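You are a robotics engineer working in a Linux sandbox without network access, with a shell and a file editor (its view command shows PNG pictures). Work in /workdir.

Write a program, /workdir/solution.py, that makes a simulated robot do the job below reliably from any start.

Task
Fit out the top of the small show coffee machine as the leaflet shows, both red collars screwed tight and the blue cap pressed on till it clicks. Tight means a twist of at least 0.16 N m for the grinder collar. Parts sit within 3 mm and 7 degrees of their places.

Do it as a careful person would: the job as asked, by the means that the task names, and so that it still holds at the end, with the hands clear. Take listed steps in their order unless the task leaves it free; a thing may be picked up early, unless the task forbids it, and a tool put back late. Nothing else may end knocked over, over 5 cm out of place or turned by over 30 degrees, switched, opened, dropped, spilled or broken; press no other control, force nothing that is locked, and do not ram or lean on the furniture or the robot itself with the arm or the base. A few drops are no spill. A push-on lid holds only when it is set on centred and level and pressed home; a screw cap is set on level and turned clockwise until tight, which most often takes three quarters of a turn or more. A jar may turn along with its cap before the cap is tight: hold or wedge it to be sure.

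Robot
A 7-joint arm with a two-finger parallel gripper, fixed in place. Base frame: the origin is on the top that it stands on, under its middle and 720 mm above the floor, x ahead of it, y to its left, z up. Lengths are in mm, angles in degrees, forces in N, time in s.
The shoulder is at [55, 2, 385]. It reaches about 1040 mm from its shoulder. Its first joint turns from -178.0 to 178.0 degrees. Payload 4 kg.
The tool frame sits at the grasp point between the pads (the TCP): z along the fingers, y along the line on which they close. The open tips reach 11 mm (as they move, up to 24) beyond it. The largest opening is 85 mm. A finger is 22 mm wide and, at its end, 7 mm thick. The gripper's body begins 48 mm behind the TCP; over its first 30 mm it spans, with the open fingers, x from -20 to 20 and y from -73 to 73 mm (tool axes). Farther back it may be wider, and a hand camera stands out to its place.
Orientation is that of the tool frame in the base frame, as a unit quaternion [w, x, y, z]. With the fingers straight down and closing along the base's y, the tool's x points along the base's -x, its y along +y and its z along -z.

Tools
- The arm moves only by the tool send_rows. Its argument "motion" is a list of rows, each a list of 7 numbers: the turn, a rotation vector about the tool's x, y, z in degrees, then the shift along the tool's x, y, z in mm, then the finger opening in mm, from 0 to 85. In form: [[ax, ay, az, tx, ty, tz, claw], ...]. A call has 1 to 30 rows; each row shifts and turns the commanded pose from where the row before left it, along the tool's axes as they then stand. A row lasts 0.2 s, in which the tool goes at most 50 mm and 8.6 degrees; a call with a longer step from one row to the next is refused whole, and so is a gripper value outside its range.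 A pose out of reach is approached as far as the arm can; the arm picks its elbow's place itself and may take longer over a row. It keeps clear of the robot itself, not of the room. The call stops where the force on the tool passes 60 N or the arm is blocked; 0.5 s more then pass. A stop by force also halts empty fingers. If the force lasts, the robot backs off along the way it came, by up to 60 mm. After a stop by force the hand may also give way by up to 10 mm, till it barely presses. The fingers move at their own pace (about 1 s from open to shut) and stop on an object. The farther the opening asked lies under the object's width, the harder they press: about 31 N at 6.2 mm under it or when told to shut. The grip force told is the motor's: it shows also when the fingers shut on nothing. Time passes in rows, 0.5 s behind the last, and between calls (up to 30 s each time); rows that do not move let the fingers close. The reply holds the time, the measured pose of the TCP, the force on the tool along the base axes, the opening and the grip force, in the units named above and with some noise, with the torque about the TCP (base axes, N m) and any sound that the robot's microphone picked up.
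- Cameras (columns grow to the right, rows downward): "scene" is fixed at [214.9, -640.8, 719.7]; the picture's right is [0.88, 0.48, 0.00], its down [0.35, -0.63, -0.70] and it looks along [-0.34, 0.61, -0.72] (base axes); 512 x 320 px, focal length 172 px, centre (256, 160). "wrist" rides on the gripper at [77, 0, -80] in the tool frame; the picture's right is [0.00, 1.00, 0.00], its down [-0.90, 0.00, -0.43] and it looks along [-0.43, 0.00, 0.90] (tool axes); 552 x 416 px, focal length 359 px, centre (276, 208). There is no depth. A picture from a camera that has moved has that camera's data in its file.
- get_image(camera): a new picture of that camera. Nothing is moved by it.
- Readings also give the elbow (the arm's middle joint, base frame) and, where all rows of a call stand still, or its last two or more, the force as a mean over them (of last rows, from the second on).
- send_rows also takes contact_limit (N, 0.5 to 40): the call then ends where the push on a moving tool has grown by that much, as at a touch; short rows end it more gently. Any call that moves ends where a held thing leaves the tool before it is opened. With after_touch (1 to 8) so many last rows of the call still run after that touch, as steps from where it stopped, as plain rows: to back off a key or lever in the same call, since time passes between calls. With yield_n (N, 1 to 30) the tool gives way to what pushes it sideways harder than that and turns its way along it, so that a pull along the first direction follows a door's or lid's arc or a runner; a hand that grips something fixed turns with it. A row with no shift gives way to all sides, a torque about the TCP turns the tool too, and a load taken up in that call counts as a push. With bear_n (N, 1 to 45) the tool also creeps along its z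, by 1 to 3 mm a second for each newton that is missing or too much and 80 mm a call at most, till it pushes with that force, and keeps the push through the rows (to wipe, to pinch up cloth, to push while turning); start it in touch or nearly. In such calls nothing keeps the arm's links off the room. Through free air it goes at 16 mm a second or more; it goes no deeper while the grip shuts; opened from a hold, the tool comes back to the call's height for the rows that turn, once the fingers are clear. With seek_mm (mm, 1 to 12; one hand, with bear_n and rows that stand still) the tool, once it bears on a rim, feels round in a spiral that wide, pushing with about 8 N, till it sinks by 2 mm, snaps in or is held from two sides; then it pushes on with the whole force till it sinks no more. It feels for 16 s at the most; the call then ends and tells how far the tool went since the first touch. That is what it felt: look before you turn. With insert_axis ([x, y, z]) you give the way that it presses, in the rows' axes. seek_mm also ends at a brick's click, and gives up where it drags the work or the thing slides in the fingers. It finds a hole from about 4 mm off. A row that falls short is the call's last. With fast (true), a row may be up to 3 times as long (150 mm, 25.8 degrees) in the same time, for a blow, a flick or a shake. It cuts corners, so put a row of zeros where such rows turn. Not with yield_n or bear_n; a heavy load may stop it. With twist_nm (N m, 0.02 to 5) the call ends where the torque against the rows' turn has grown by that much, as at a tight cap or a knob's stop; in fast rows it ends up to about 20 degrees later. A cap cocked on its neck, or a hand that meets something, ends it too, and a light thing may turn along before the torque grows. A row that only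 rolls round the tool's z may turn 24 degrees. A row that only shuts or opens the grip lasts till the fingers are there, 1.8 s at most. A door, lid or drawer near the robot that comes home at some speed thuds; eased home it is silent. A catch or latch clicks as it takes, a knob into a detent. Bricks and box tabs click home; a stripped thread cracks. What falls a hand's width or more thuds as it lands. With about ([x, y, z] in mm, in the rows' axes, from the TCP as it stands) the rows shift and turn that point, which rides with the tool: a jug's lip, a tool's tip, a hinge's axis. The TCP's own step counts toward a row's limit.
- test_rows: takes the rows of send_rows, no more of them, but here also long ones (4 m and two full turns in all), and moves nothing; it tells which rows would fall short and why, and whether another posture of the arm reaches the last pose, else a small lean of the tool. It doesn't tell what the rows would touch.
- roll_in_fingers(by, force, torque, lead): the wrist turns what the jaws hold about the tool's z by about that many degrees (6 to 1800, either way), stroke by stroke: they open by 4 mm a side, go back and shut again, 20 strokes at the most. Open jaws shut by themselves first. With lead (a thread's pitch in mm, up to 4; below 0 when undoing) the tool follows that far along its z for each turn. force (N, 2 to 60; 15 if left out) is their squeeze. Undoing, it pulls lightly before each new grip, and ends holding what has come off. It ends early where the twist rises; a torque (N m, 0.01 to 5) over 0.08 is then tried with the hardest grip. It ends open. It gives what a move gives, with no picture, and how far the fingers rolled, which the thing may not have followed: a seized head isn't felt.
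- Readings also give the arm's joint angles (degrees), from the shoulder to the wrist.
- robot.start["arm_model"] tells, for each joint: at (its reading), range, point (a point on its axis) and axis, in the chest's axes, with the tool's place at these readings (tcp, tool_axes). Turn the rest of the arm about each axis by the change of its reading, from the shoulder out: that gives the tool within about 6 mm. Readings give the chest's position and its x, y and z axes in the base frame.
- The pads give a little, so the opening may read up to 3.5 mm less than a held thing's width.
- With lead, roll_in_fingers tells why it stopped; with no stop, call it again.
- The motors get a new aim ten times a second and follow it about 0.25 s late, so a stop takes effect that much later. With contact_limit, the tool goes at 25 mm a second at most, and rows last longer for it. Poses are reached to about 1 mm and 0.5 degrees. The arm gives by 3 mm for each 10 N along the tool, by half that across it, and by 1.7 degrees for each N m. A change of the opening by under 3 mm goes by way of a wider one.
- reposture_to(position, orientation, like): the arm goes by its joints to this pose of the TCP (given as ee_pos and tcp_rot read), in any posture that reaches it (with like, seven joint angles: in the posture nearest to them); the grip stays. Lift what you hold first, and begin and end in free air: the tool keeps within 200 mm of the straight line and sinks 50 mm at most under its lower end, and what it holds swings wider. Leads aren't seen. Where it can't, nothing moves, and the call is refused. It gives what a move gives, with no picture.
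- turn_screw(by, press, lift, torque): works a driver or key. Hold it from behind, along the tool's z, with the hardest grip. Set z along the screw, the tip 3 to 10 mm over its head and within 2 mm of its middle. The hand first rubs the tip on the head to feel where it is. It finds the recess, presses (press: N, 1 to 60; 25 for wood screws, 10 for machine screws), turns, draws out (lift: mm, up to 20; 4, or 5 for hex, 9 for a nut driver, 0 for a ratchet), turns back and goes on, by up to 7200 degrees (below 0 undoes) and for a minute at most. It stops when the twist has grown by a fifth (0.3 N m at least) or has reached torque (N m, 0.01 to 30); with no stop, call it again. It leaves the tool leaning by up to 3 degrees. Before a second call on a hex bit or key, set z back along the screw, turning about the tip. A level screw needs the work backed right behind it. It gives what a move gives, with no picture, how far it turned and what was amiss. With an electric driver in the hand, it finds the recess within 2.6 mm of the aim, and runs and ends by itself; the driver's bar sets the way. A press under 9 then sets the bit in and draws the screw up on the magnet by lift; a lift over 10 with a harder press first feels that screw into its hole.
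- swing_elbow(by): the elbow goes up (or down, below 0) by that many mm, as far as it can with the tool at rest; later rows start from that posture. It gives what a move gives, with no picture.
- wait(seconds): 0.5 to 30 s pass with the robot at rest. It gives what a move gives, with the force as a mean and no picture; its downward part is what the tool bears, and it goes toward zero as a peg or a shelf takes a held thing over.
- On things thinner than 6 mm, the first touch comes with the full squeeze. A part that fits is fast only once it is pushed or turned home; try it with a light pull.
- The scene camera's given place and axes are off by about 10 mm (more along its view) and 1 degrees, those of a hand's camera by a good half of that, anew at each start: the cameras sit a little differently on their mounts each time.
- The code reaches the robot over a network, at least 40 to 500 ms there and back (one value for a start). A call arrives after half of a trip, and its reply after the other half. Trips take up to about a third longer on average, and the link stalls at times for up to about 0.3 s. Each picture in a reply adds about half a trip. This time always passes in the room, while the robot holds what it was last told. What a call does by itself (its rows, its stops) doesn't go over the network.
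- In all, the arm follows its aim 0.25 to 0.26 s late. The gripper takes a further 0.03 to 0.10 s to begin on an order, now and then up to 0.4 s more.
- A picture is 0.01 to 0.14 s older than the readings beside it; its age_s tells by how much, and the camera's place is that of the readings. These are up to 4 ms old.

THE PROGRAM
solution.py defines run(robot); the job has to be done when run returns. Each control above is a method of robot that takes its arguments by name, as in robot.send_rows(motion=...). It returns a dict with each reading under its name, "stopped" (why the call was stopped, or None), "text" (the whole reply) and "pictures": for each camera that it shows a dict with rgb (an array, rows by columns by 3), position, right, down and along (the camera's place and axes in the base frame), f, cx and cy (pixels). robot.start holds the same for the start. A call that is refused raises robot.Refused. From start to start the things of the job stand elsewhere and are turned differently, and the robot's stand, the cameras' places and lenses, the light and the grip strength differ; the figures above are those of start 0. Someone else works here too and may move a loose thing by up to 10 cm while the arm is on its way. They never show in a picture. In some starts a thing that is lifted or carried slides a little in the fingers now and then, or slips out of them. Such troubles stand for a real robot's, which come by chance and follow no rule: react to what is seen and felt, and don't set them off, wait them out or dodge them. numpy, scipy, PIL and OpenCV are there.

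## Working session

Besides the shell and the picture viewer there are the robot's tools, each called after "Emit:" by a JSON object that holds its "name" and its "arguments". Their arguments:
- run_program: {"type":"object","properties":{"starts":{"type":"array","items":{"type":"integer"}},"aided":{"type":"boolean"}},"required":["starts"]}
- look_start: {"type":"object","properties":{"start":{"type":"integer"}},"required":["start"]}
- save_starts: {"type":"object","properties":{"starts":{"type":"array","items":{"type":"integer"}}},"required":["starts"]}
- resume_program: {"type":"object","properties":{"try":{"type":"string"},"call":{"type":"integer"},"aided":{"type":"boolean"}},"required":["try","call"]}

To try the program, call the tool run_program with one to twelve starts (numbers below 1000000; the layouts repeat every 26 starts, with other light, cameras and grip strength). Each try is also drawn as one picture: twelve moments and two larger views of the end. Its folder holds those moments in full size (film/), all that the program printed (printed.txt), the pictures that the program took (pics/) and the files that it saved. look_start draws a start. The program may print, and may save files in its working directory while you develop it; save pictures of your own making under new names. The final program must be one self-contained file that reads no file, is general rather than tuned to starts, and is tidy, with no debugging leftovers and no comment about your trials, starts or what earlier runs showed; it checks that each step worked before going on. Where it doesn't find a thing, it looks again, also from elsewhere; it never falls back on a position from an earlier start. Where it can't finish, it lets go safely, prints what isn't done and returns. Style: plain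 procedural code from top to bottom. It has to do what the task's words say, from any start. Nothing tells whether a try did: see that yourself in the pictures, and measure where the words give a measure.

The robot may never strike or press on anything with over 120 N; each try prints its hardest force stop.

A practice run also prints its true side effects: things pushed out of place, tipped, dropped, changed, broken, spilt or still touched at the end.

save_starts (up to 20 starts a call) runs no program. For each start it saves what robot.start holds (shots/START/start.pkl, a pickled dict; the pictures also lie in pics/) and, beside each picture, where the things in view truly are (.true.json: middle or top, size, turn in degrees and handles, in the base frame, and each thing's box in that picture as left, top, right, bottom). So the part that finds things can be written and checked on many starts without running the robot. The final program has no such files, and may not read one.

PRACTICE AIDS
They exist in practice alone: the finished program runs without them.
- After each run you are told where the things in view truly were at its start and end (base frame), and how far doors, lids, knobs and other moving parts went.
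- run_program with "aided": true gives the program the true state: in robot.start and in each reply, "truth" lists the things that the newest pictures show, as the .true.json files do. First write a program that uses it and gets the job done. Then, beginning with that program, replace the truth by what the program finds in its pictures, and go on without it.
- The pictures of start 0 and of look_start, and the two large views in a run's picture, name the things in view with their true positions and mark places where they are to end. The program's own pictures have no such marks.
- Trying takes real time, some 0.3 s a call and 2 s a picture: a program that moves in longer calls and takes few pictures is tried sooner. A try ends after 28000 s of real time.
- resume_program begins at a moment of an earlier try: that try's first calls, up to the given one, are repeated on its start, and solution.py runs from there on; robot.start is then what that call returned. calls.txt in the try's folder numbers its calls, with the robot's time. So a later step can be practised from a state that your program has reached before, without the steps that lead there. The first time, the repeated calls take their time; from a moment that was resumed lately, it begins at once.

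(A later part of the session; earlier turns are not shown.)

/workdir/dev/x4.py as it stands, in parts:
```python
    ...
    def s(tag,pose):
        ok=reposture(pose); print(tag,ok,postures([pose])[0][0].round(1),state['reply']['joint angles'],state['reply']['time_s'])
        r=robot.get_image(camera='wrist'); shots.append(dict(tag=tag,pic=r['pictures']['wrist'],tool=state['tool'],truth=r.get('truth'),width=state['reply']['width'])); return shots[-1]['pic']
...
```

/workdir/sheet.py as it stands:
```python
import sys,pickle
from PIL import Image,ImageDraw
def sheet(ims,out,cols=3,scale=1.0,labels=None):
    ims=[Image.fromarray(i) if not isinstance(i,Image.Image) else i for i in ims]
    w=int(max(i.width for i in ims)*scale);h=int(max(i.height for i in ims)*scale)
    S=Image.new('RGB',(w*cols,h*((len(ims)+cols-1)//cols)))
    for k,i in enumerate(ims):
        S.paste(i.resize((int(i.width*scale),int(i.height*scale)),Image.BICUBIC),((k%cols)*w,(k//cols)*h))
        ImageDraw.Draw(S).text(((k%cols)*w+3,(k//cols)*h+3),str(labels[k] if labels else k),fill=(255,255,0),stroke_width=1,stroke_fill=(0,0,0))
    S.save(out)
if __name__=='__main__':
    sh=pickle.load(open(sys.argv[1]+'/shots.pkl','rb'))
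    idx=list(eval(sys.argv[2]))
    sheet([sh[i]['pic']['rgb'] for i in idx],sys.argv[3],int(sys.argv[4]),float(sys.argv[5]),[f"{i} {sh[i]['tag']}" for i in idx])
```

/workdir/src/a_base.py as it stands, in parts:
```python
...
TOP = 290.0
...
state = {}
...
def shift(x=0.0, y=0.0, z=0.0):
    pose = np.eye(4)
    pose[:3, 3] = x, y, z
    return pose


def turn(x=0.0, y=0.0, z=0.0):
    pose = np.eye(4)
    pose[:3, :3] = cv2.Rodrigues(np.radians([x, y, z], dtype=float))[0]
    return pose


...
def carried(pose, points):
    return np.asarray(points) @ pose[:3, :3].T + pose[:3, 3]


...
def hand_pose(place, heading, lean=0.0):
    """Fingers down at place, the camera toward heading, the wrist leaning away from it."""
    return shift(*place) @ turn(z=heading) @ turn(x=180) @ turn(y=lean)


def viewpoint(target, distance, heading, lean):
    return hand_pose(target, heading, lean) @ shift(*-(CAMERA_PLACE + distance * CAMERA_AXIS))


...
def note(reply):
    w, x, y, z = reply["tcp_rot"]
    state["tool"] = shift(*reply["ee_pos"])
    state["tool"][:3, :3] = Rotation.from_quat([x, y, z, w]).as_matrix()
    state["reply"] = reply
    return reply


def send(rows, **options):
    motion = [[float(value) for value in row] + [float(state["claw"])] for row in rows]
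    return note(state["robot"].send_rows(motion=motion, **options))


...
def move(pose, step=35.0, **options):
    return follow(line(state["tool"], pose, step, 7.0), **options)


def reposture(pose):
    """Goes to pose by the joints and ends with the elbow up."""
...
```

```bash
cd /workdir && cat > dev/mlib.py <<'E'
import pickle
np.set_printoptions(precision=2,suppress=True,linewidth=200)
M=shift(327.2,50.55)@turn(z=0.1)
shots=[]; LOG=open('log.txt','w')
def tip(w): return 24.3-57.15+np.sqrt(57.15**2-(w/2-5.4)**2)
def L(tag,full=False):
    r=state['reply']; known=('time_s','ee_pos','tcp_rot','ft_force','wrist_torque','width','grip_force','joint angles','elbow','chest')
    extra=' | '.join(l for l in r['text'].split('\n') if not l.startswith(known))
    print(tag,r['time_s'],r['ee_pos'],'F',r['ft_force'],'T',r['wrist_torque'],'w',r['width'],r['grip_force'],r['stopped'],extra,file=LOG,flush=True)
    if full: print({k:v for k,v in r.items() if k not in('truth','text')},file=LOG,flush=True)
def S(tag):
    r=state['robot'].get_image(camera='wrist'); shots.append(dict(tag=tag,pic=r['pictures']['wrist'],tool=state['tool'],truth=r.get('truth'),width=state['reply']['width']))
    pickle.dump(shots,open('shots.pkl','wb'))
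    print('  truth',tag,[(t['name'],t['centre'],t['yaw'],t['tilt']) for t in r.get('truth') or [] if t['centre'][2]>110],file=LOG,flush=True)
def grip(w):
    state['claw']=w; send([[0]*6]); L('grip')
def hub(p,h,lean=0):
    r=np.hypot(p[0]-60,p[1]); k=min(1,480/r)
    pose=hand_pose((60+(p[0]-60)*k,p[1]*k,480),h,lean)
    if not reposture(pose): print('refused',p,h,file=LOG); move(pose)
def exact(pose):
    move(pose); move(pose)
def pick(p,z,h,w,lean=0,shut=0):
    hub(p,h,lean); state['claw']=w
    exact(hand_pose((*p,z+70),h,lean)); S('pre'); move(hand_pose((*p,z),h,lean),step=10,contact_limit=10); L('down'); grip(shut); S('grip')
    move(hand_pose((*p,z+60),h,lean),step=15); L('lift'); r=np.hypot(p[0]-60,p[1]); k=min(1,480/r); move(hand_pose((60+(p[0]-60)*k,p[1]*k,480),h,lean)); L('up')
def over(xy,z,h,lean=0):
    p=carried(M,[*xy,z]); hub(p,h,lean); exact(hand_pose(p,h,lean)); L('over'); S('over')
def lower(d,f=5):
    move(shift(z=-d)@state['tool'],step=2,contact_limit=f); L('lower')
def up(d=60):
    move(shift(z=d)@state['tool'],step=15); L('up'); S('after')
E
cat > dev/m1.py <<'E'
def run(robot):
    state.update(robot=robot,claw=85); note(robot.start)
    reposture(viewpoint((300,30,TOP),400,0,10))
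    z=24-12+tip(40)
    pick((386,270),z,90,65); over((-90,-72),309+6+z,-20); lower(40); grip(50); up()
    pick((383,-156),z,-90,65,-8); over((-90,72),309+6+z,30,-8); lower(40); grip(50); up()
    z=32-20+tip(58)
    pick((344,-318),z,-60,80); over((-90,-72),314+8+z,-20); lower(40)
    for k in range(3):
        note(robot.roll_in_fingers(by=180,force=30,torque=0.25,lead=3)); L('roll',k==0); S('roll')
    up()
    pick((169,276),z,90,80); over((-90,72),314+8+z,120); lower(40)
    for k in range(8):
        send([[0,0,5,0,0,0]]*6,bear_n=8,twist_nm=0.25); L('twist'); S('tw')
E
cat src/a_base.py dev/mlib.py dev/m1.py > solution.py
```

```text
(no output)
```

Emit:
{"name": "run_program", "arguments": {"starts": [0], "aided": true}}

```text
start 0: the program ran to its end; ended at 206 s after 87 calls; force stops 0; side effects: top collar decaf is still touched; picture: runs/009_start0/film.png
truly, at the start (base frame, mm): cup warming pan middle [479.0, -293.0, 10.0], turned 97.0 degrees; cup rail middle [480.0, 398.0, 29.0], turned 89.0 degrees; ring burr middle [383.0, -156.0, 12.0], turned 101.0 degrees; empty bean hopper middle [252.0, -196.0, 43.0], turned 77.0 degrees; finger guard middle [249.0, -319.0, 28.0], turned -158.0 degrees; house lid middle [300.0, -492.0, 15.0], turned -81.0 degrees; finger guard middle [316.0, 381.0, 28.0], turned 139.0 degrees; tablet chute cap middle [431.0, -456.0, 10.0], turned 115.0 degrees; grinder collar middle [344.0, -318.0, 16.0], turned 100.0 degrees
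truly, at the end (base frame, mm): cup warming pan middle [479.0, -293.0, 10.0], turned 97.0 degrees; cup rail middle [480.0, 398.0, 29.0], turned 89.0 degrees; ring burr middle [236.0, 122.0, 302.0], turned -135.0 degrees; empty bean hopper middle [252.0, -196.0, 43.0], turned 77.0 degrees; finger guard middle [249.0, -319.0, 28.0], turned -158.0 degrees; house lid middle [300.0, -492.0, 15.0], turned -81.0 degrees; empty bean hopper middle [181.0, 410.0, 43.0], turned 159.0 degrees; decaf lid middle [322.0, 636.0, 15.0], turned -93.0 degrees; tablet chute cap middle [431.0, -456.0, 10.0], turned 115.0 degrees; grinder collar middle [237.0, -22.0, 316.0], turned -38.0 degrees; grinder collar middle [237.0, 122.0, 317.0], turned -69.0 degrees
```

```bash
cd /workdir && cut -c1-420 runs/009_start0/log.txt | grep -v '^  truth.*\[\]'; python3 sheet.py runs/009_start0 "range(20)" pics/a.png 4 0.75
```

```text
down 18.5 [385.8, 269.3, 34.8] F [-0.7, 0.0, 1.4] T [0.04, 0.01, -0.02] w 65.0 0.1 None joints allow a turn about the tool's z of: [290.0, -190.0]
grip 20.4 [385.9, 269.5, 34.4] F [0.0, 0.1, -0.2] T [0.01, -0.02, 0.01] w 39.3 30.5 None mean force: [0.0, 0.0, 0.15] | joints allow a turn about the tool's z of: [290.0, -190.0]
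lift 22.3 [386.8, 269.8, 95.4] F [0.5, 0.3, -0.8] T [0.0, 0.01, -0.03] w 39.3 30.7 None joints allow a turn about the tool's z of: [290.0, -180.0]
up 25.1 [385.1, 269.6, 481.5] F [-0.1, 0.7, -1.6] T [-0.03, 0.02, -0.02] w 39.3 30.2 None joints allow a turn about the tool's z of: [240.0, -130.0]
over 31.4 [238.0, -21.2, 349.3] F [0.4, -0.2, -1.2] T [0.0, -0.01, -0.03] w 39.3 30.9 None joints allow a turn about the tool's z of: [70.0, -270.0]
  truth over [('ring burr', [239.0, -21.0, 327.0], 136.0, 1)]
lower 34.0 [237.4, -21.5, 337.2] F [0.5, 0.9, -1.5] T [-0.01, 0.03, -0.02] w 39.3 30.1 stopped in row 9: the force on the tool changed by as much as was asked; the commanded pose now lies on the row's line, as far along as the tool got joints allow a turn about the tool's z of: [90.0, -260.0] | stopped in row 9: the force on the tool changed by as much as was asked; the commanded pose now lies on the row's line, as f
grip 35.1 [238.4, -21.1, 336.7] F [0.9, 0.7, -0.3] T [-0.03, 0.01, 0.0] w 50.5 0.1 None mean force: [0.08, 0.12, -0.42] | joints allow a turn about the tool's z of: [90.0, -260.0]
up 36.7 [237.8, -20.9, 397.1] F [0.2, 0.6, 0.0] T [0.03, 0.02, -0.02] w 50.5 0.1 None joints allow a turn about the tool's z of: [70.0, -280.0]
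  truth after [('ring burr', [237.0, -22.0, 302.0], 133.0, 0)]
  truth pre [('leaflet', [12.0, -416.0, 133.0], 108.0, 0)]
down 47.3 [382.7, -155.0, 35.1] F [0.1, 0.2, -0.5] T [-0.01, 0.03, 0.02] w 65.6 0.0 None joints allow a turn about the tool's z of: [180.0, -300.0]
grip 48.8 [382.7, -155.0, 35.1] F [-0.5, 0.2, 0.0] T [0.0, -0.02, -0.02] w 40.3 30.7 None mean force: [0.01, -0.16, -0.05] | joints allow a turn about the tool's z of: [180.0, -300.0]
  truth grip [('leaflet', [12.0, -416.0, 133.0], 108.0, 0)]
lift 50.4 [382.7, -156.4, 93.8] F [0.1, 0.2, -0.6] T [-0.02, 0.03, 0.0] w 40.3 30.5 None joints allow a turn about the tool's z of: [180.0, -300.0]
up 53.4 [384.0, -156.3, 480.6] F [-0.3, 0.2, -1.4] T [-0.02, 0.01, 0.0] w 40.3 30.5 None joints allow a turn about the tool's z of: [120.0, -240.0]
over 59.4 [237.1, 122.9, 350.5] F [-0.6, -0.4, -1.9] T [0.0, 0.01, -0.02] w 40.3 31.0 None joints allow a turn about the tool's z of: [170.0, -180.0]
  truth over [('ring burr', [239.0, 123.0, 327.0], -138.0, 0), ('ring burr', [237.0, -22.0, 302.0], 133.0, 0)]
lower 62.0 [236.9, 122.6, 337.3] F [-0.6, -0.9, 0.5] T [0.01, 0.01, -0.01] w 40.3 31.3 stopped in row 9: the force on the tool changed by as much as was asked; the commanded pose now lies on the row's line, as far along as the tool got joints allow a turn about the tool's z of: [170.0, -170.0] | stopped in row 9: the force on the tool changed by as much as was asked; the commanded pose now lies on the row's line, as 
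grip 63.1 [237.0, 122.6, 337.2] F [0.4, 0.5, -0.6] T [0.01, 0.0, 0.02] w 50.3 0.0 None mean force: [-0.44, -0.14, 0.13] | joints allow a turn about the tool's z of: [170.0, -170.0]
up 64.7 [236.3, 122.8, 397.8] F [-0.1, -0.2, -0.4] T [0.01, 0.02, 0.04] w 50.3 0.0 None joints allow a turn about the tool's z of: [170.0, -180.0]
  truth after [('ring burr', [236.0, 122.0, 302.0], -135.0, 0), ('ring burr', [237.0, -22.0, 302.0], 133.0, 0)]
  truth pre [('ring burr', [236.0, 122.0, 302.0], -135.0, 0), ('leaflet', [12.0, -416.0, 133.0], 108.0, 0)]
down 76.5 [343.5, -318.6, 31.7] F [0.0, -0.2, 1.2] T [0.05, 0.0, -0.01] w 80.6 0.0 None joints allow a turn about the tool's z of: [230.0, -250.0]
grip 78.5 [344.0, -318.3, 31.9] F [-0.6, -0.2, 2.9] T [0.01, 0.02, 0.03] w 58.0 30.3 None mean force: [-0.3, 0.16, 1.42] | joints allow a turn about the tool's z of: [230.0, -250.0]
  truth grip [('ring burr', [236.0, 122.0, 302.0], -135.0, 0), ('leaflet', [12.0, -416.0, 133.0], 108.0, 0)]
lift 80.1 [343.3, -317.8, 90.6] F [-0.7, -0.2, -1.0] T [-0.04, 0.01, -0.02] w 58.0 30.4 None joints allow a turn about the tool's z of: [220.0, -250.0]
up 83.2 [342.7, -316.2, 479.6] F [0.0, 0.3, -0.4] T [0.02, -0.03, 0.0] w 58.0 30.6 None joints allow a turn about the tool's z of: [170.0, -200.0]
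over 88.2 [238.4, -21.9, 353.1] F [-0.5, -0.2, -0.1] T [0.02, -0.01, -0.01] w 58.0 30.7 None joints allow a turn about the tool's z of: [80.0, -270.0]
  truth over [('ring burr', [236.0, 122.0, 302.0], -135.0, 0), ('ring burr', [237.0, -22.0, 302.0], 133.0, 0), ('grinder collar', [238.0, -22.0, 337.0], 141.0, 0)]
lower 91.3 [238.1, -22.1, 335.4] F [-1.4, -0.1, 0.3] T [-0.01, 0.02, 0.01] w 58.0 30.5 stopped in row 11: the force on the tool changed by as much as was asked; the commanded pose now lies on the row's line, as far along as the tool got joints allow a turn about the tool's z of: [90.0, -260.0] | stopped in row 11: the force on the tool changed by as much as was asked; the commanded pose now lies on the row's line, as
roll 108.6 [237.1, -22.5, 334.6] F [0.7, -0.3, 0.6] T [0.01, -0.01, -0.01] w 72.0 0.0 None mean force: [0.1, 0.22, -0.06] | fingers rolled: 180.0 | strokes: 2
{'stopped': None, 'time_s': 108.6, 'ee_pos': [237.1, -22.5, 334.6], 'tcp_rot': [0.001, 0.765, -0.643, 0.0], 'ft_force': [0.7, -0.3, 0.6], 'mean force': [0.1, 0.22, -0.06], 'wrist_torque': [0.01, -0.01, -0.01], 'width': 72.0, 'grip_force': 0.0, 'joint angles': [-19.1, -13.3, -9.0, 131.6, -2.2, 61.7, -68.7], 'elbow': [-33.4, 27.3, 792.7], 'chest position': [0.1, -0.3, 384.9], 'chest axes': [[1.0, 0.0, 0.0], [0.0, 1.0, 
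  truth roll [('ring burr', [236.0, 122.0, 302.0], -135.0, 0), ('ring burr', [237.0, -22.0, 302.0], 133.0, 0), ('grinder collar', [237.0, -22.0, 318.0], -39.0, 0)]
roll 137.9 [236.8, -21.9, 333.7] F [-0.7, 0.2, 0.1] T [0.0, 0.03, 0.0] w 72.0 0.1 None mean force: [-0.11, 0.02, 0.0] | fingers rolled: 180.0 | strokes: 3
  truth roll [('ring burr', [236.0, 122.0, 302.0], -135.0, 0), ('ring burr', [237.0, -22.0, 302.0], 133.0, 0), ('grinder collar', [237.0, -22.0, 317.0], 141.0, 0)]
roll 155.7 [236.7, -22.0, 333.6] F [-0.2, -0.1, 0.3] T [0.02, -0.03, -0.02] w 72.0 0.0 None mean force: [0.06, -0.01, -0.22] | fingers rolled: 180.0 | strokes: 2
  truth roll [('ring burr', [236.0, 122.0, 302.0], -135.0, 0), ('ring burr', [237.0, -22.0, 302.0], 133.0, 0), ('grinder collar', [237.0, -22.0, 316.0], -39.0, 0)]
up 157.4 [235.3, -21.6, 374.2] F [0.0, -1.1, 0.2] T [0.0, 0.02, 0.0] w 6.8 1.3 stopped in row 5: the held thing left the tool; the commanded pose is now the measured one joints allow a turn about the tool's z of: [10.0, -350.0] | stopped in row 5: the held thing left the tool; the commanded pose is now the measured one
  truth after [('ring burr', [236.0, 122.0, 302.0], -135.0, 0), ('ring burr', [237.0, -22.0, 302.0], 133.0, 0), ('grinder collar', [237.0, -22.0, 316.0], -38.0, 0)]
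  truth pre [('ring burr', [236.0, 122.0, 302.0], -135.0, 0), ('grinder collar', [237.0, -22.0, 316.0], -38.0, 0)]
down 173.3 [169.3, 275.8, 30.1] F [0.5, 0.6, -0.6] T [-0.03, 0.0, -0.02] w 79.8 0.0 None joints allow a turn about the tool's z of: [280.0, -240.0]
grip 175.3 [169.3, 275.8, 30.5] F [0.5, 0.1, -0.1] T [0.0, 0.0, -0.02] w 57.4 30.7 None mean force: [-0.06, 0.1, -0.02] | joints allow a turn about the tool's z of: [280.0, -240.0]
  truth grip [('ring burr', [236.0, 122.0, 302.0], -135.0, 0), ('grinder collar', [237.0, -22.0, 316.0], -38.0, 0)]
lift 177.1 [168.6, 276.2, 91.4] F [-0.6, -0.8, -0.6] T [0.01, -0.02, 0.01] w 57.4 30.6 None joints allow a turn about the tool's z of: [270.0, -230.0]
up 180.2 [169.9, 275.6, 480.0] F [0.4, 0.0, -0.3] T [-0.01, 0.01, -0.03] w 57.4 31.1 None joints allow a turn about the tool's z of: [190.0, -150.0]
over 186.4 [237.5, 122.8, 353.3] F [0.2, 0.0, 1.2] T [-0.03, -0.01, -0.01] w 57.4 30.5 None joints allow a turn about the tool's z of: [270.0, -90.0]
  truth over [('ring burr', [236.0, 122.0, 302.0], -135.0, 0), ('grinder collar', [237.0, -22.0, 316.0], -38.0, 0), ('grinder collar', [237.0, 123.0, 339.0], 170.0, 0)]
lower 189.8 [237.1, 122.1, 332.8] F [0.1, -0.6, 0.2] T [-0.03, 0.01, -0.04] w 57.4 30.8 stopped in row 13: the force on the tool changed by as much as was asked; the commanded pose now lies on the row's line, as far along as the tool got joints allow a turn about the tool's z of: [270.0, -90.0] | stopped in row 13: the force on the tool changed by as much as was asked; the commanded pose now lies on the row's line, a
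twist 191.6 [237.1, 122.1, 332.6] F [0.0, -3.7, 8.4] T [-0.05, 0.07, 0.05] w 57.4 30.2 None joints allow a turn about the tool's z of: [240.0, -120.0]
  truth tw [('ring burr', [236.0, 122.0, 302.0], -135.0, 0), ('grinder collar', [237.0, -22.0, 316.0], -38.0, 0), ('grinder collar', [237.0, 122.0, 318.0], 141.0, 0)]
twist 193.8 [237.0, 122.1, 332.4] F [1.1, -4.1, 5.8] T [0.03, 0.12, 0.06] w 57.4 31.5 None joints allow a turn about the tool's z of: [210.0, -150.0]
  truth tw [('ring burr', [236.0, 122.0, 302.0], -135.0, 0), ('grinder collar', [237.0, -22.0, 316.0], -38.0, 0), ('grinder collar', [237.0, 122.0, 318.0], 110.0, 0)]
twist 195.8 [237.0, 122.1, 332.3] F [0.7, -4.5, 7.5] T [0.01, 0.07, 0.05] w 57.4 30.7 None joints allow a turn about the tool's z of: [180.0, -180.0]
  truth tw [('ring burr', [236.0, 122.0, 302.0], -135.0, 0), ('grinder collar', [237.0, -22.0, 316.0], -38.0, 0), ('grinder collar', [237.0, 122.0, 318.0], 81.0, 0)]
twist 197.8 [236.9, 122.1, 332.1] F [0.7, -3.9, 8.7] T [-0.02, 0.08, 0.01] w 57.4 30.4 None joints allow a turn about the tool's z of: [150.0, -210.0]
  truth tw [('ring burr', [236.0, 122.0, 302.0], -135.0, 0), ('grinder collar', [237.0, -22.0, 316.0], -38.0, 0), ('grinder collar', [237.0, 122.0, 318.0], 50.0, 0)]
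twist 199.9 [236.8, 122.2, 332.0] F [0.5, -4.7, 6.0] T [0.02, 0.0, 0.03] w 57.4 30.3 None joints allow a turn about the tool's z of: [120.0, -240.0]
  truth tw [('ring burr', [236.0, 122.0, 302.0], -135.0, 0), ('grinder collar', [237.0, -22.0, 316.0], -38.0, 0), ('grinder collar', [237.0, 122.0, 317.0], 21.0, 0)]
twist 201.9 [236.8, 122.2, 331.8] F [-0.1, -3.4, 7.7] T [-0.04, 0.06, -0.02] w 57.4 30.5 None joints allow a turn about the tool's z of: [90.0, -270.0]
  truth tw [('ring burr', [236.0, 122.0, 302.0], -135.0, 0), ('grinder collar', [237.0, -22.0, 316.0], -38.0, 0), ('grinder collar', [237.0, 122.0, 317.0], -9.0, 0)]
twist 204.0 [236.9, 122.2, 331.6] F [-0.2, -2.8, 9.0] T [-0.09, 0.04, 0.02] w 57.4 30.2 None joints allow a turn about the tool's z of: [60.0, -300.0]
  truth tw [('ring burr', [236.0, 122.0, 302.0], -135.0, 0), ('grinder collar', [237.0, -22.0, 316.0], -38.0, 0), ('grinder collar', [237.0, 122.0, 317.0], -39.0, 0)]
twist 206.0 [237.0, 122.3, 331.5] F [-0.6, -3.3, 8.0] T [-0.07, 0.13, 0.01] w 57.4 30.1 None joints allow a turn about the tool's z of: [30.0, -330.0]
  truth tw [('ring burr', [236.0, 122.0, 302.0], -135.0, 0), ('grinder collar', [237.0, -22.0, 316.0], -38.0, 0), ('grinder collar', [237.0, 122.0, 317.0], -69.0, 0)]
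```

View /workdir/pics/a.png

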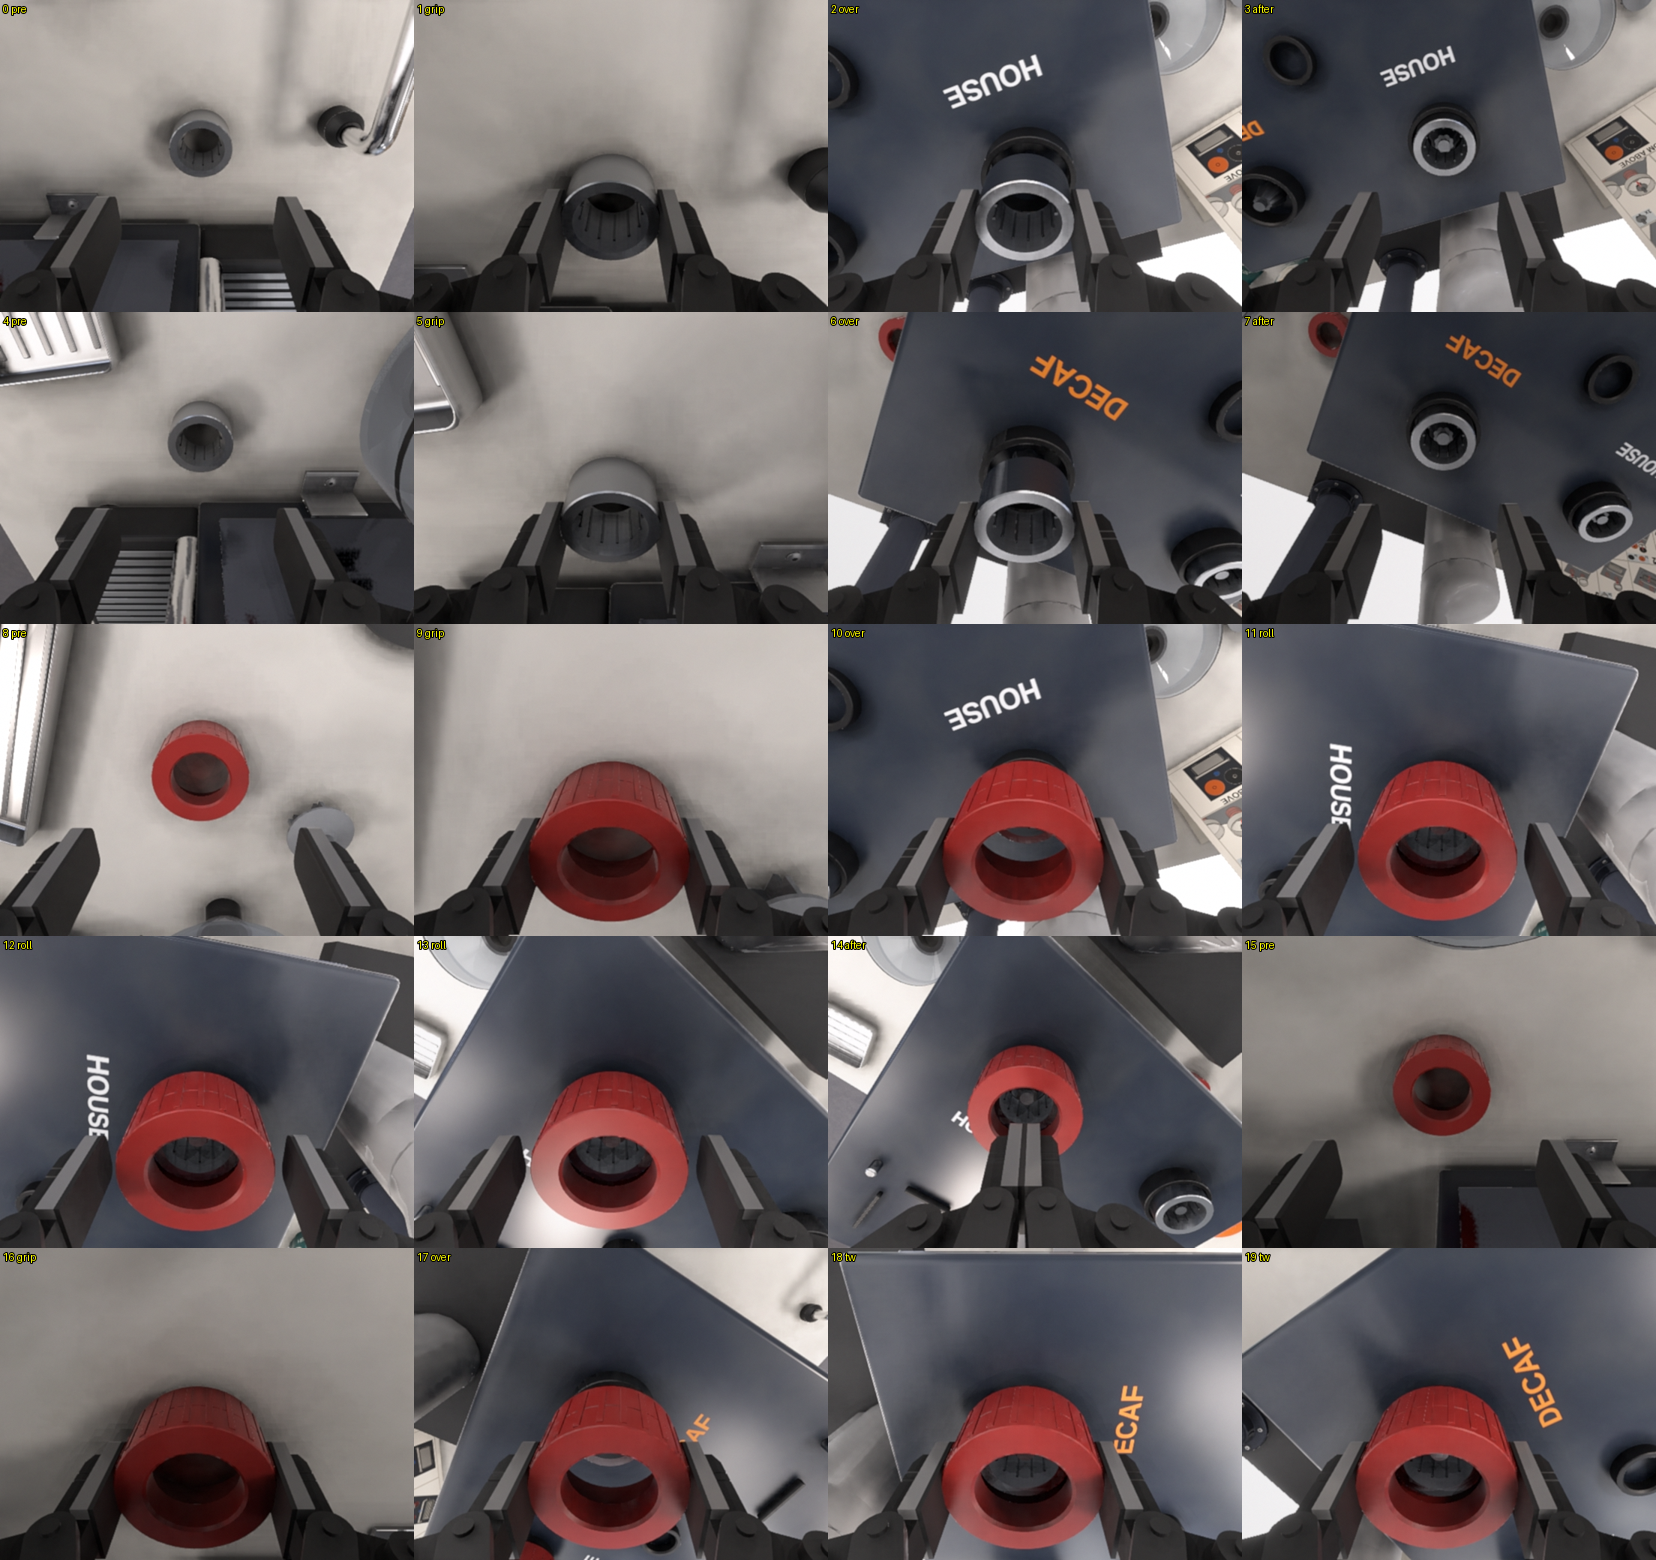

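```bash
cd /workdir && sed -i "s/'elbow','chest')/'elbow','chest','joints allow','stopped in')/; s/r\['stopped'\],extra/(r['stopped'] or '')[:70],extra/" dev/mlib.py && cat > dev/m2.py <<'E'
def run(robot):
    state.update(robot=robot,claw=0); note(robot.start)
    note(robot.roll_in_fingers(by=1800,force=30,torque=0.25,lead=2)); L('roll'); S('roll'); state['claw']=75
    up()
    z=32-20+tip(58)
    over((-90,-72),300+z+50,80); exact(hand_pose(carried(M,[-90,-72,300+z]),80))
    for k in range(8):
        grip(0)
        r=send([[0,0,8,0,0,8/180]]*26,twist_nm=0.08); L('twist')
        if r['stopped']: break
        grip(72); send([[0,0,-16,0,0,0]]*13); L('back')
    for k in range(14):
        send([[0,0,3,0,0,0]]+[[0]*6]*3); L('step')
        if abs(state['reply']['wrist_torque'][2])>0.4: break
    S('tight'); grip(75); up()
    z=19-13+tip(38)
    pick((431,-456),z,-50,65); over((-10,0),298+8+z,0); lower(40)
    for f in (5,10,15,20,30):
        send([[0]*6]*8,bear_n=f); L('bear'); S('bear')
    grip(55); up()
E
cat src/a_base.py dev/mlib.py dev/m2.py > solution.py
```

```text
(no output)
```

Emit:
{"name": "resume_program", "arguments": {"try": "009_start0", "call": 87, "aided": true}}

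```text
start 0: the program ran to its end; ended at 378 s after 59 calls; force stops 0; side effects: none; picture: runs/010_start0/film.png
truly, at the start (base frame, mm): cup warming pan middle [479.0, -293.0, 10.0], turned 97.0 degrees; cup rail middle [480.0, 398.0, 29.0], turned 89.0 degrees; ring burr middle [383.0, -156.0, 12.0], turned 101.0 degrees; empty bean hopper middle [252.0, -196.0, 43.0], turned 77.0 degrees; finger guard middle [249.0, -319.0, 28.0], turned -158.0 degrees; house lid middle [300.0, -492.0, 15.0], turned -81.0 degrees; finger guard middle [316.0, 381.0, 28.0], turned 139.0 degrees; tablet chute cap middle [431.0, -456.0, 10.0], turned 115.0 degrees; grinder collar middle [344.0, -318.0, 16.0], turned 100.0 degrees
truly, at the end (base frame, mm): cup warming pan middle [479.0, -293.0, 10.0], turned 97.0 degrees; empty bean hopper middle [252.0, -196.0, 43.0], turned 77.0 degrees; finger guard middle [249.0, -319.0, 28.0], turned -158.0 degrees; house lid middle [300.0, -492.0, 15.0], turned -81.0 degrees; tablet chute cap middle [317.0, 50.0, 300.0], turned 165.0 degrees; grinder collar middle [237.0, -22.0, 312.0], turned 81.0 degrees; grinder collar middle [237.0, 122.0, 313.0], turned -79.0 degrees
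```

```bash
cd /workdir && cut -c1-330 runs/010_start0/log.txt | grep -v '^  truth.*\[\]' | sed "s/('ring burr[^)]*),\? \?//g"
```

```text
roll 267.0 [236.9, 121.7, 327.5] F [-0.6, -0.2, 0.3] T [0.01, 0.02, -0.01] w 71.4 0.0  mean force: [-0.08, -0.01, 0.09] | fingers rolled: 730.0 | strokes: 5
  truth roll [('grinder collar', [237.0, -22.0, 316.0], -38.0, 0), ('grinder collar', [237.0, 122.0, 313.0], -79.0, 0)]
up 268.9 [235.6, 122.3, 388.0] F [-0.4, -0.5, -0.4] T [0.04, -0.07, 0.01] w 75.6 0.0  
  truth after [('grinder collar', [237.0, -22.0, 316.0], -38.0, 0), ('grinder collar', [237.0, 122.0, 313.0], -79.0, 0)]
over 284.0 [237.5, -21.2, 381.3] F [-0.3, 0.4, -0.7] T [0.01, -0.06, 0.02] w 75.6 0.0  
  truth over [('grinder collar', [237.0, -22.0, 316.0], -38.0, 0)]
grip 288.0 [237.0, -22.2, 332.1] F [-2.9, -0.8, 3.7] T [0.02, 0.02, 0.01] w 57.7 30.8  mean force: [-2.21, -0.63, 2.31]
twist 293.8 [237.1, -22.0, 331.0] F [-4.0, 0.9, 1.5] T [-0.05, -0.03, -0.01] w 57.7 30.3  
grip 295.5 [237.1, -22.0, 331.0] F [0.9, -0.2, -0.2] T [-0.01, 0.02, 0.01] w 72.1 0.0  mean force: [0.05, -0.12, -0.16]
back 299.0 [237.4, -22.0, 331.3] F [-0.4, 0.5, 0.4] T [-0.04, -0.04, 0.01] w 72.1 0.0  
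grip 300.7 [237.1, -21.9, 331.4] F [-0.4, -0.2, 0.3] T [0.01, -0.03, 0.03] w 57.8 30.0  mean force: [-1.13, 0.5, 0.39]
twist 306.5 [237.1, -22.1, 329.7] F [-3.6, -1.7, 0.5] T [0.03, -0.09, 0.04] w 57.8 30.0  
grip 307.6 [237.3, -21.7, 331.1] F [-0.3, 0.1, 1.0] T [0.03, -0.01, 0.0] w 72.3 0.0  mean force: [-0.85, -0.35, -0.58]
back 310.9 [237.5, -21.8, 331.0] F [-1.1, 0.8, -0.7] T [-0.02, -0.02, -0.03] w 72.3 0.0  
grip 312.7 [237.0, -21.6, 331.3] F [-2.0, 2.5, 0.2] T [0.15, 0.1, -0.01] w 57.4 30.3  mean force: [-1.62, 1.47, 0.29]
twist 317.6 [237.1, -22.2, 330.2] F [2.0, -0.6, -0.8] T [-0.13, 0.58, -0.06] w 57.4 31.1 stopped in row 22: the torque grew by the amount asked; the commanded  
step 319.1 [237.3, -22.2, 330.1] F [-3.5, -0.4, 4.6] T [0.15, -0.5, 0.06] w 57.4 30.9  mean force: [-0.7, -0.25, 1.43]
step 320.5 [237.2, -22.3, 330.0] F [-2.3, 0.5, 3.0] T [0.1, -0.23, 0.11] w 57.4 30.4  mean force: [-0.71, -0.67, 0.95]
step 322.0 [237.2, -22.2, 329.9] F [-2.0, 0.2, 2.2] T [0.07, -0.15, -0.09] w 57.4 31.0  mean force: [-0.72, 0.39, 1.42]
step 323.4 [237.1, -22.3, 329.9] F [0.4, -0.6, -0.5] T [0.03, 0.18, -0.02] w 57.4 30.7  mean force: [0.8, -0.41, 0.53]
step 324.8 [237.1, -22.2, 329.9] F [0.0, -1.0, -0.3] T [-0.04, 0.07, 0.23] w 57.4 30.9  mean force: [0.01, -0.52, 0.23]
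step 326.3 [237.1, -22.2, 329.8] F [0.3, -0.8, -0.5] T [0.02, 0.02, 0.27] w 57.4 30.6  mean force: [0.21, -0.36, -0.1]
step 327.7 [237.1, -22.2, 329.8] F [0.1, 0.1, 0.5] T [0.02, 0.02, 0.28] w 57.4 30.9  mean force: [-0.06, -0.53, 0.07]
step 329.1 [237.1, -22.1, 329.8] F [-0.1, 0.3, -0.1] T [-0.01, -0.01, 0.76] w 57.4 30.9  mean force: [0.59, -0.77, -0.03]
  truth tight [('grinder collar', [237.0, -22.0, 312.0], 81.0, 0)]
grip 330.6 [237.1, -22.1, 329.7] F [1.0, -0.1, 0.3] T [0.05, 0.0, 0.01] w 75.8 0.1  mean force: [-0.05, -0.18, -0.01]
up 332.2 [236.9, -22.4, 391.0] F [0.4, 0.7, 0.5] T [-0.02, 0.04, -0.01] w 75.8 0.1  
  truth after [('grinder collar', [237.0, -22.0, 312.0], 81.0, 0), ('grinder collar', [237.0, 122.0, 313.0], -79.0, 0)]
  truth pre [('grinder collar', [237.0, -22.0, 312.0], 81.0, 0), ('leaflet', [12.0, -416.0, 133.0], 108.0, 0)]
down 347.1 [430.5, -456.2, 27.8] F [0.3, -0.9, -0.3] T [0.04, 0.11, 0.0] w 65.8 0.0  
grip 348.7 [430.4, -455.4, 27.9] F [-0.7, -0.3, 1.1] T [0.01, 0.0, 0.01] w 37.8 30.4  mean force: [-0.09, -0.06, 0.04]
  truth grip [('grinder collar', [237.0, -22.0, 312.0], 81.0, 0), ('leaflet', [12.0, -416.0, 133.0], 108.0, 0)]
lift 350.5 [430.8, -456.8, 88.9] F [-0.1, 0.2, 0.2] T [0.04, 0.01, 0.02] w 37.8 31.0  
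up 353.7 [362.4, -371.1, 479.4] F [-0.2, -0.3, 0.2] T [0.03, -0.02, -0.02] w 37.8 31.2  
over 359.7 [317.0, 50.0, 334.8] F [-0.2, 0.3, 0.6] T [-0.03, 0.02, -0.02] w 37.8 30.5  
  truth over [('tablet chute cap', [317.0, 50.0, 317.0], 165.0, 0), ('grinder collar', [237.0, -22.0, 312.0], 81.0, 0), ('grinder collar', [237.0, 122.0, 313.0], -79.0, 0)]
lower 362.7 [316.9, 49.9, 319.2] F [0.6, 0.0, 1.3] T [0.0, 0.05, 0.0] w 37.8 31.0 stopped in row 11: the force on the tool changed by as much as was ask 
bear 365.0 [317.1, 50.0, 319.0] F [-0.6, 0.9, 5.0] T [0.0, 0.06, 0.02] w 37.8 30.6  mean force: [-1.1, -0.12, 4.76]
  truth bear [('tablet chute cap', [317.0, 50.0, 301.0], 165.0, 0), ('grinder collar', [237.0, -22.0, 312.0], 81.0, 0)]
bear 367.4 [317.2, 50.2, 318.8] F [-3.1, 0.1, 11.0] T [-0.02, 0.05, 0.01] w 37.8 30.9  mean force: [-2.08, -0.47, 9.5]
  truth bear [('tablet chute cap', [318.0, 50.0, 301.0], 165.0, 0), ('grinder collar', [237.0, -22.0, 312.0], 81.0, 0)]
bear 369.8 [316.6, 50.1, 317.9] F [-3.9, -0.9, 15.0] T [-0.01, 0.06, -0.06] w 37.8 30.7  mean force: [-3.72, -0.84, 14.28] | heard: snap
  truth bear [('tablet chute cap', [317.0, 50.0, 300.0], 165.0, 0), ('grinder collar', [237.0, -22.0, 312.0], 81.0, 0)]
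bear 372.3 [316.6, 50.1, 317.9] F [-4.8, -1.5, 18.2] T [0.0, 0.11, -0.02] w 37.8 31.0  mean force: [-4.76, -1.04, 19.17]
  truth bear [('tablet chute cap', [317.0, 50.0, 300.0], 165.0, 0), ('grinder collar', [237.0, -22.0, 312.0], 81.0, 0)]
bear 374.7 [317.3, 50.2, 315.3] F [-7.3, -0.9, 30.1] T [-0.01, 0.11, 0.01] w 37.8 31.1  mean force: [-7.0, -1.29, 28.02]
  truth bear [('tablet chute cap', [317.0, 50.0, 300.0], 165.0, 0), ('grinder collar', [237.0, -22.0, 312.0], 81.0, 0)]
grip 376.6 [317.1, 50.1, 315.2] F [0.4, 0.0, 0.5] T [-0.02, 0.01, 0.01] w 55.1 0.1  mean force: [-0.07, 0.25, 0.1]
up 378.2 [317.5, 50.0, 364.0] F [0.4, 0.5, 0.2] T [0.02, 0.03, -0.03] w 55.1 0.1  
  truth after [('tablet chute cap', [317.0, 50.0, 300.0], 165.0, 0), ('grinder collar', [237.0, -22.0, 312.0], 81.0, 0), ('grinder collar', [237.0, 122.0, 313.0], -79.0, 0)]
```

```bash
cd /workdir && ls pics; python3 -c "
import pickle
for r in ('004_start0','005_start0','006_start52','007_start0'):
    try: print(r,[(i,s['tag']) for i,s in enumerate(pickle.load(open(f'runs/{r}/shots.pkl','rb')))])
    except Exception as e: print(r,e)
"
```

```text
a.png
all_scene0.png
all_scene1.png
all_wrist0.png
all_wrist1.png
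b.png
c.png
leaf0.png
004_start0 [(0, 'a'), (1, 'leaf'), (2, 'leaf'), (3, 'leaf'), (4, 'leaf'), (5, 'leaf'), (6, 'leaf'), (7, 'leaf'), (8, 'leaf'), (9, 'leaf'), (10, 'leaf'), (11, 'leaf'), (12, 'm'), (13, 'm'), (14, 'm')]
005_start0 [(0, 'm'), (1, 't'), (2, 'leaf'), (3, 'leaf'), (4, 'leaf'), (5, 'leaf'), (6, 'leaf'), (7, 'leaf'), (8, 'leaf'), (9, 'leaf'), (10, 'leaf'), (11, 'leaf'), (12, 'leaf'), (13, 'm'), (14, 'm'), (15, 'm'), (16, 'm'), (17, 'm'), (18, 'm'), (19, 'm')]
006_start52 [(0, 'collar'), (1, 'collar'), (2, 'collar'), (3, 'burr'), (4, 'burr'), (5, 'hopper'), (6, 'hopper'), (7, 'guard'), (8, 'guard'), (9, 'lid'), (10, 'cap'), (11, 'cap'), (12, 'pan'), (13, 'pan'), (14, 'hand'), (15, 'hand'), (16, 'hand'), (17, 'hand'), (18, 'm'), (19, 'm'), (20, 'm'), (21, 'm'), (22, 'm'), (23, 'rail'), (24, 'rail'), (25, 'lid'), (26, 'lid'), (27, 'm')]
007_start0 [(0, 'm'), (1, 'm'), (2, 'm'), (3, 'm'), (4, 'm'), (5, 'm'), (6, 'm'), (7, 'm'), (8, 'm'), (9, 'm'), (10, 'm'), (11, 'side'), (12, 'side'), (13, 'side'), (14, 'hand'), (15, 'hand'), (16, 'hand'), (17, 'hand'), (18, 'hand'), (19, 'hand'), (20, 'hand'), (21, 'hand'), (22, 'hand'), (23, 'fingers'), (24, 'hand'), (25, 'fingers'), (26, 'hand'), (27, 'fingers'), (28, 'hand'), (29, 'fingers')]
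```

```bash
cd /workdir && python3 sheet.py runs/005_start0 "range(2,13)" pics/a.png 3 1
```

```text
(no output)
```

View /workdir/pics/a.png

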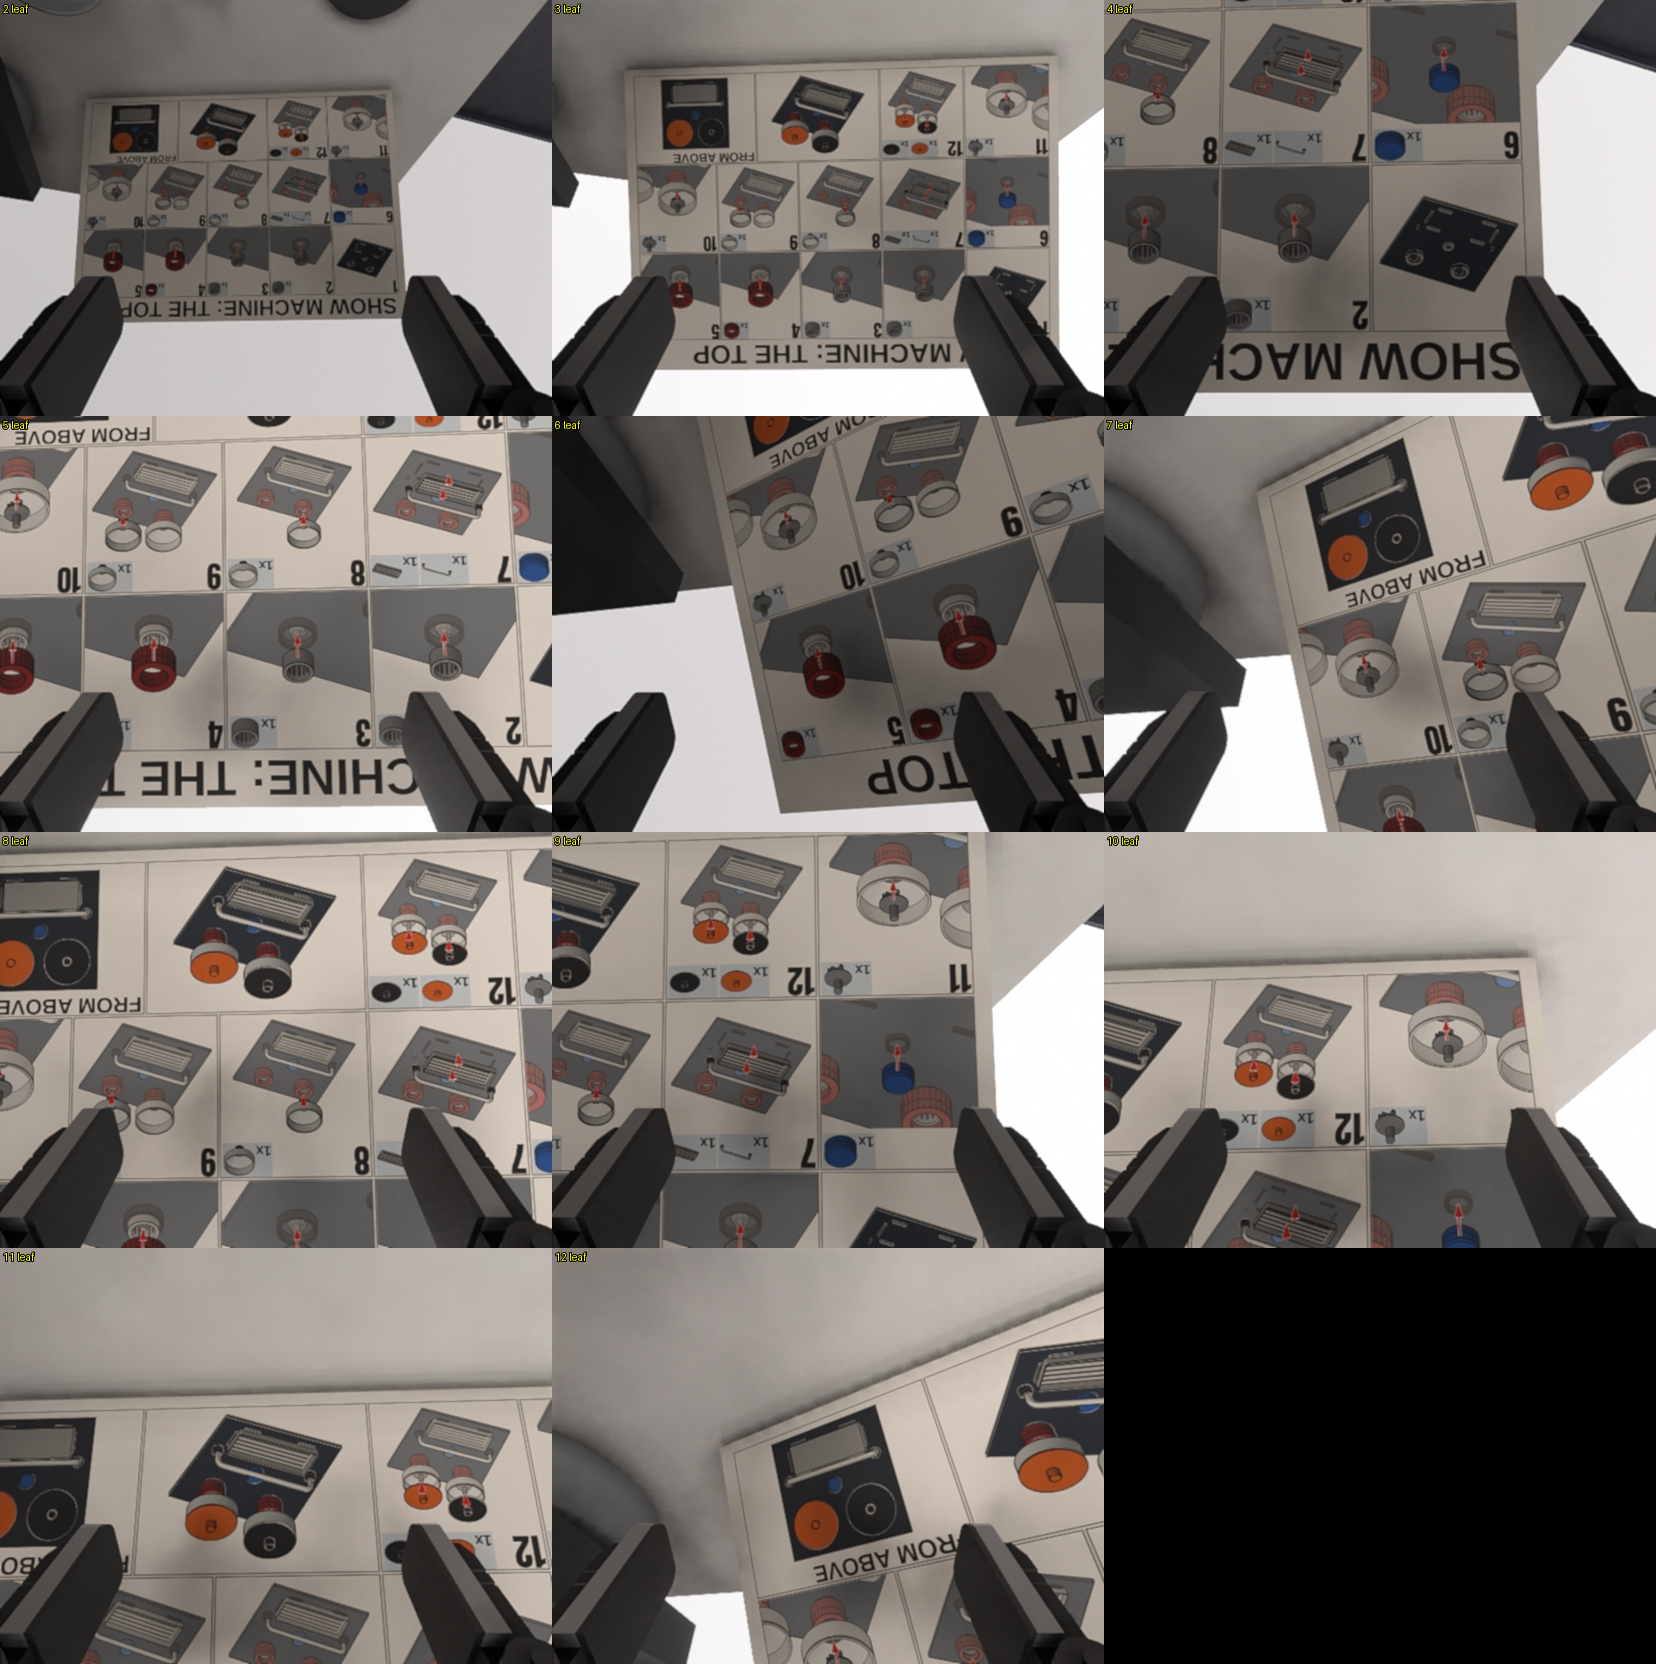

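```bash
cd /workdir && cat > dev/m3.py <<'E'
def run(robot):
    state.update(robot=robot,claw=75); note(robot.start)
    z=32-20+tip(58)
    over((-90,72),297+z+50,60); exact(hand_pose(carried(M,[-90,72,297+z]),60))
    note(robot.roll_in_fingers(by=1800,force=30,torque=0.3,lead=2)); L('roll',True); S('roll')
    grip(0)
    for k in range(6):
        send([[0,0,1,0,0,0]]+[[0]*6]*3); L('step')
        if abs(state['reply']['wrist_torque'][2])>0.3: break
    grip(75); up()
    # pan
    z=2+tip(80)
    pick((479,-293),z,-83,85); robot.wait(seconds=1); over((84,0),290+15+z,-90); lower(25); grip(85); up()
    # rail
    z=52-10+tip(12)
    pick((480,398),z,89,40); over((34,0),301+8+z,90); lower(30); send([[0]*6]*8,bear_n=8); L('bear'); grip(40); up()
    # hoppers: pinch wall, closing axis radial
    z=86-22+tip(3)
    for p,h,hp,side in (((252,-196),0,0,-1),((181,410),0,0,1)):
        pick((p[0],p[1]+side*56.5),z,h,30); note(robot.wait(seconds=1)); L('wait'); over((-90,side*(72+56.5)),328+8+z,hp); lower(35); send([[0]*6]*8,bear_n=5); L('bear'); S('in'); grip(25); up()
    z=56-18+tip(14)
    for p,h,side in (((249,-319),-60,-1),((316,381),50,1)):
        pick(p,z,h,40); over((-90,side*72),350+z,side*30); lower(45); S('in'); grip(30); up()
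    z=30-15+tip(22)
    for p,h,side in (((300,-492),-60,-1),((322,636),60,1)):
        pick(p,z,h,50); over((-90,side*72),404+z,side*30); lower(35); S('in'); grip(45); up()
    reposture(viewpoint((300,30,TOP),400,0,10)); S('end')
E
cat src/a_base.py dev/mlib.py dev/m3.py > solution.py; tail -1 runs/010_start0/calls.txt
```

```text
146 378.3 s get_image
```

Emit:
{"name": "resume_program", "arguments": {"try": "010_start0", "call": 145, "aided": true}}

```text
start 0: the program ran to its end; ended at 668 s after 166 calls; force stops 0; side effects: none; picture: runs/011_start0/film.png
truly, at the start (base frame, mm): cup warming pan middle [479.0, -293.0, 10.0], turned 97.0 degrees; cup rail middle [480.0, 398.0, 29.0], turned 89.0 degrees; ring burr middle [383.0, -156.0, 12.0], turned 101.0 degrees; empty bean hopper middle [252.0, -196.0, 43.0], turned 77.0 degrees; finger guard middle [249.0, -319.0, 28.0], turned -158.0 degrees; house lid middle [300.0, -492.0, 15.0], turned -81.0 degrees; finger guard middle [316.0, 381.0, 28.0], turned 139.0 degrees; tablet chute cap middle [431.0, -456.0, 10.0], turned 115.0 degrees; grinder collar middle [344.0, -318.0, 16.0], turned 100.0 degrees
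truly, at the end (base frame, mm): cup warming pan middle [411.0, 51.0, 303.0], turned 90.0 degrees; cup rail middle [361.0, 50.0, 319.0], turned 90.0 degrees; empty bean hopper middle [238.0, -22.0, 357.0], turned 77.0 degrees; finger guard middle [238.0, -22.0, 360.0], turned -128.0 degrees; house lid middle [237.0, -21.0, 408.0], turned -52.0 degrees; empty bean hopper middle [237.0, 123.0, 357.0], turned 154.0 degrees; finger guard middle [237.0, 122.0, 360.0], turned 117.0 degrees; tablet chute cap middle [317.0, 50.0, 300.0], turned 165.0 degrees; grinder collar middle [237.0, -22.0, 312.0], turned 81.0 degrees; grinder collar middle [237.0, 122.0, 312.0], turned 170.0 degrees
```

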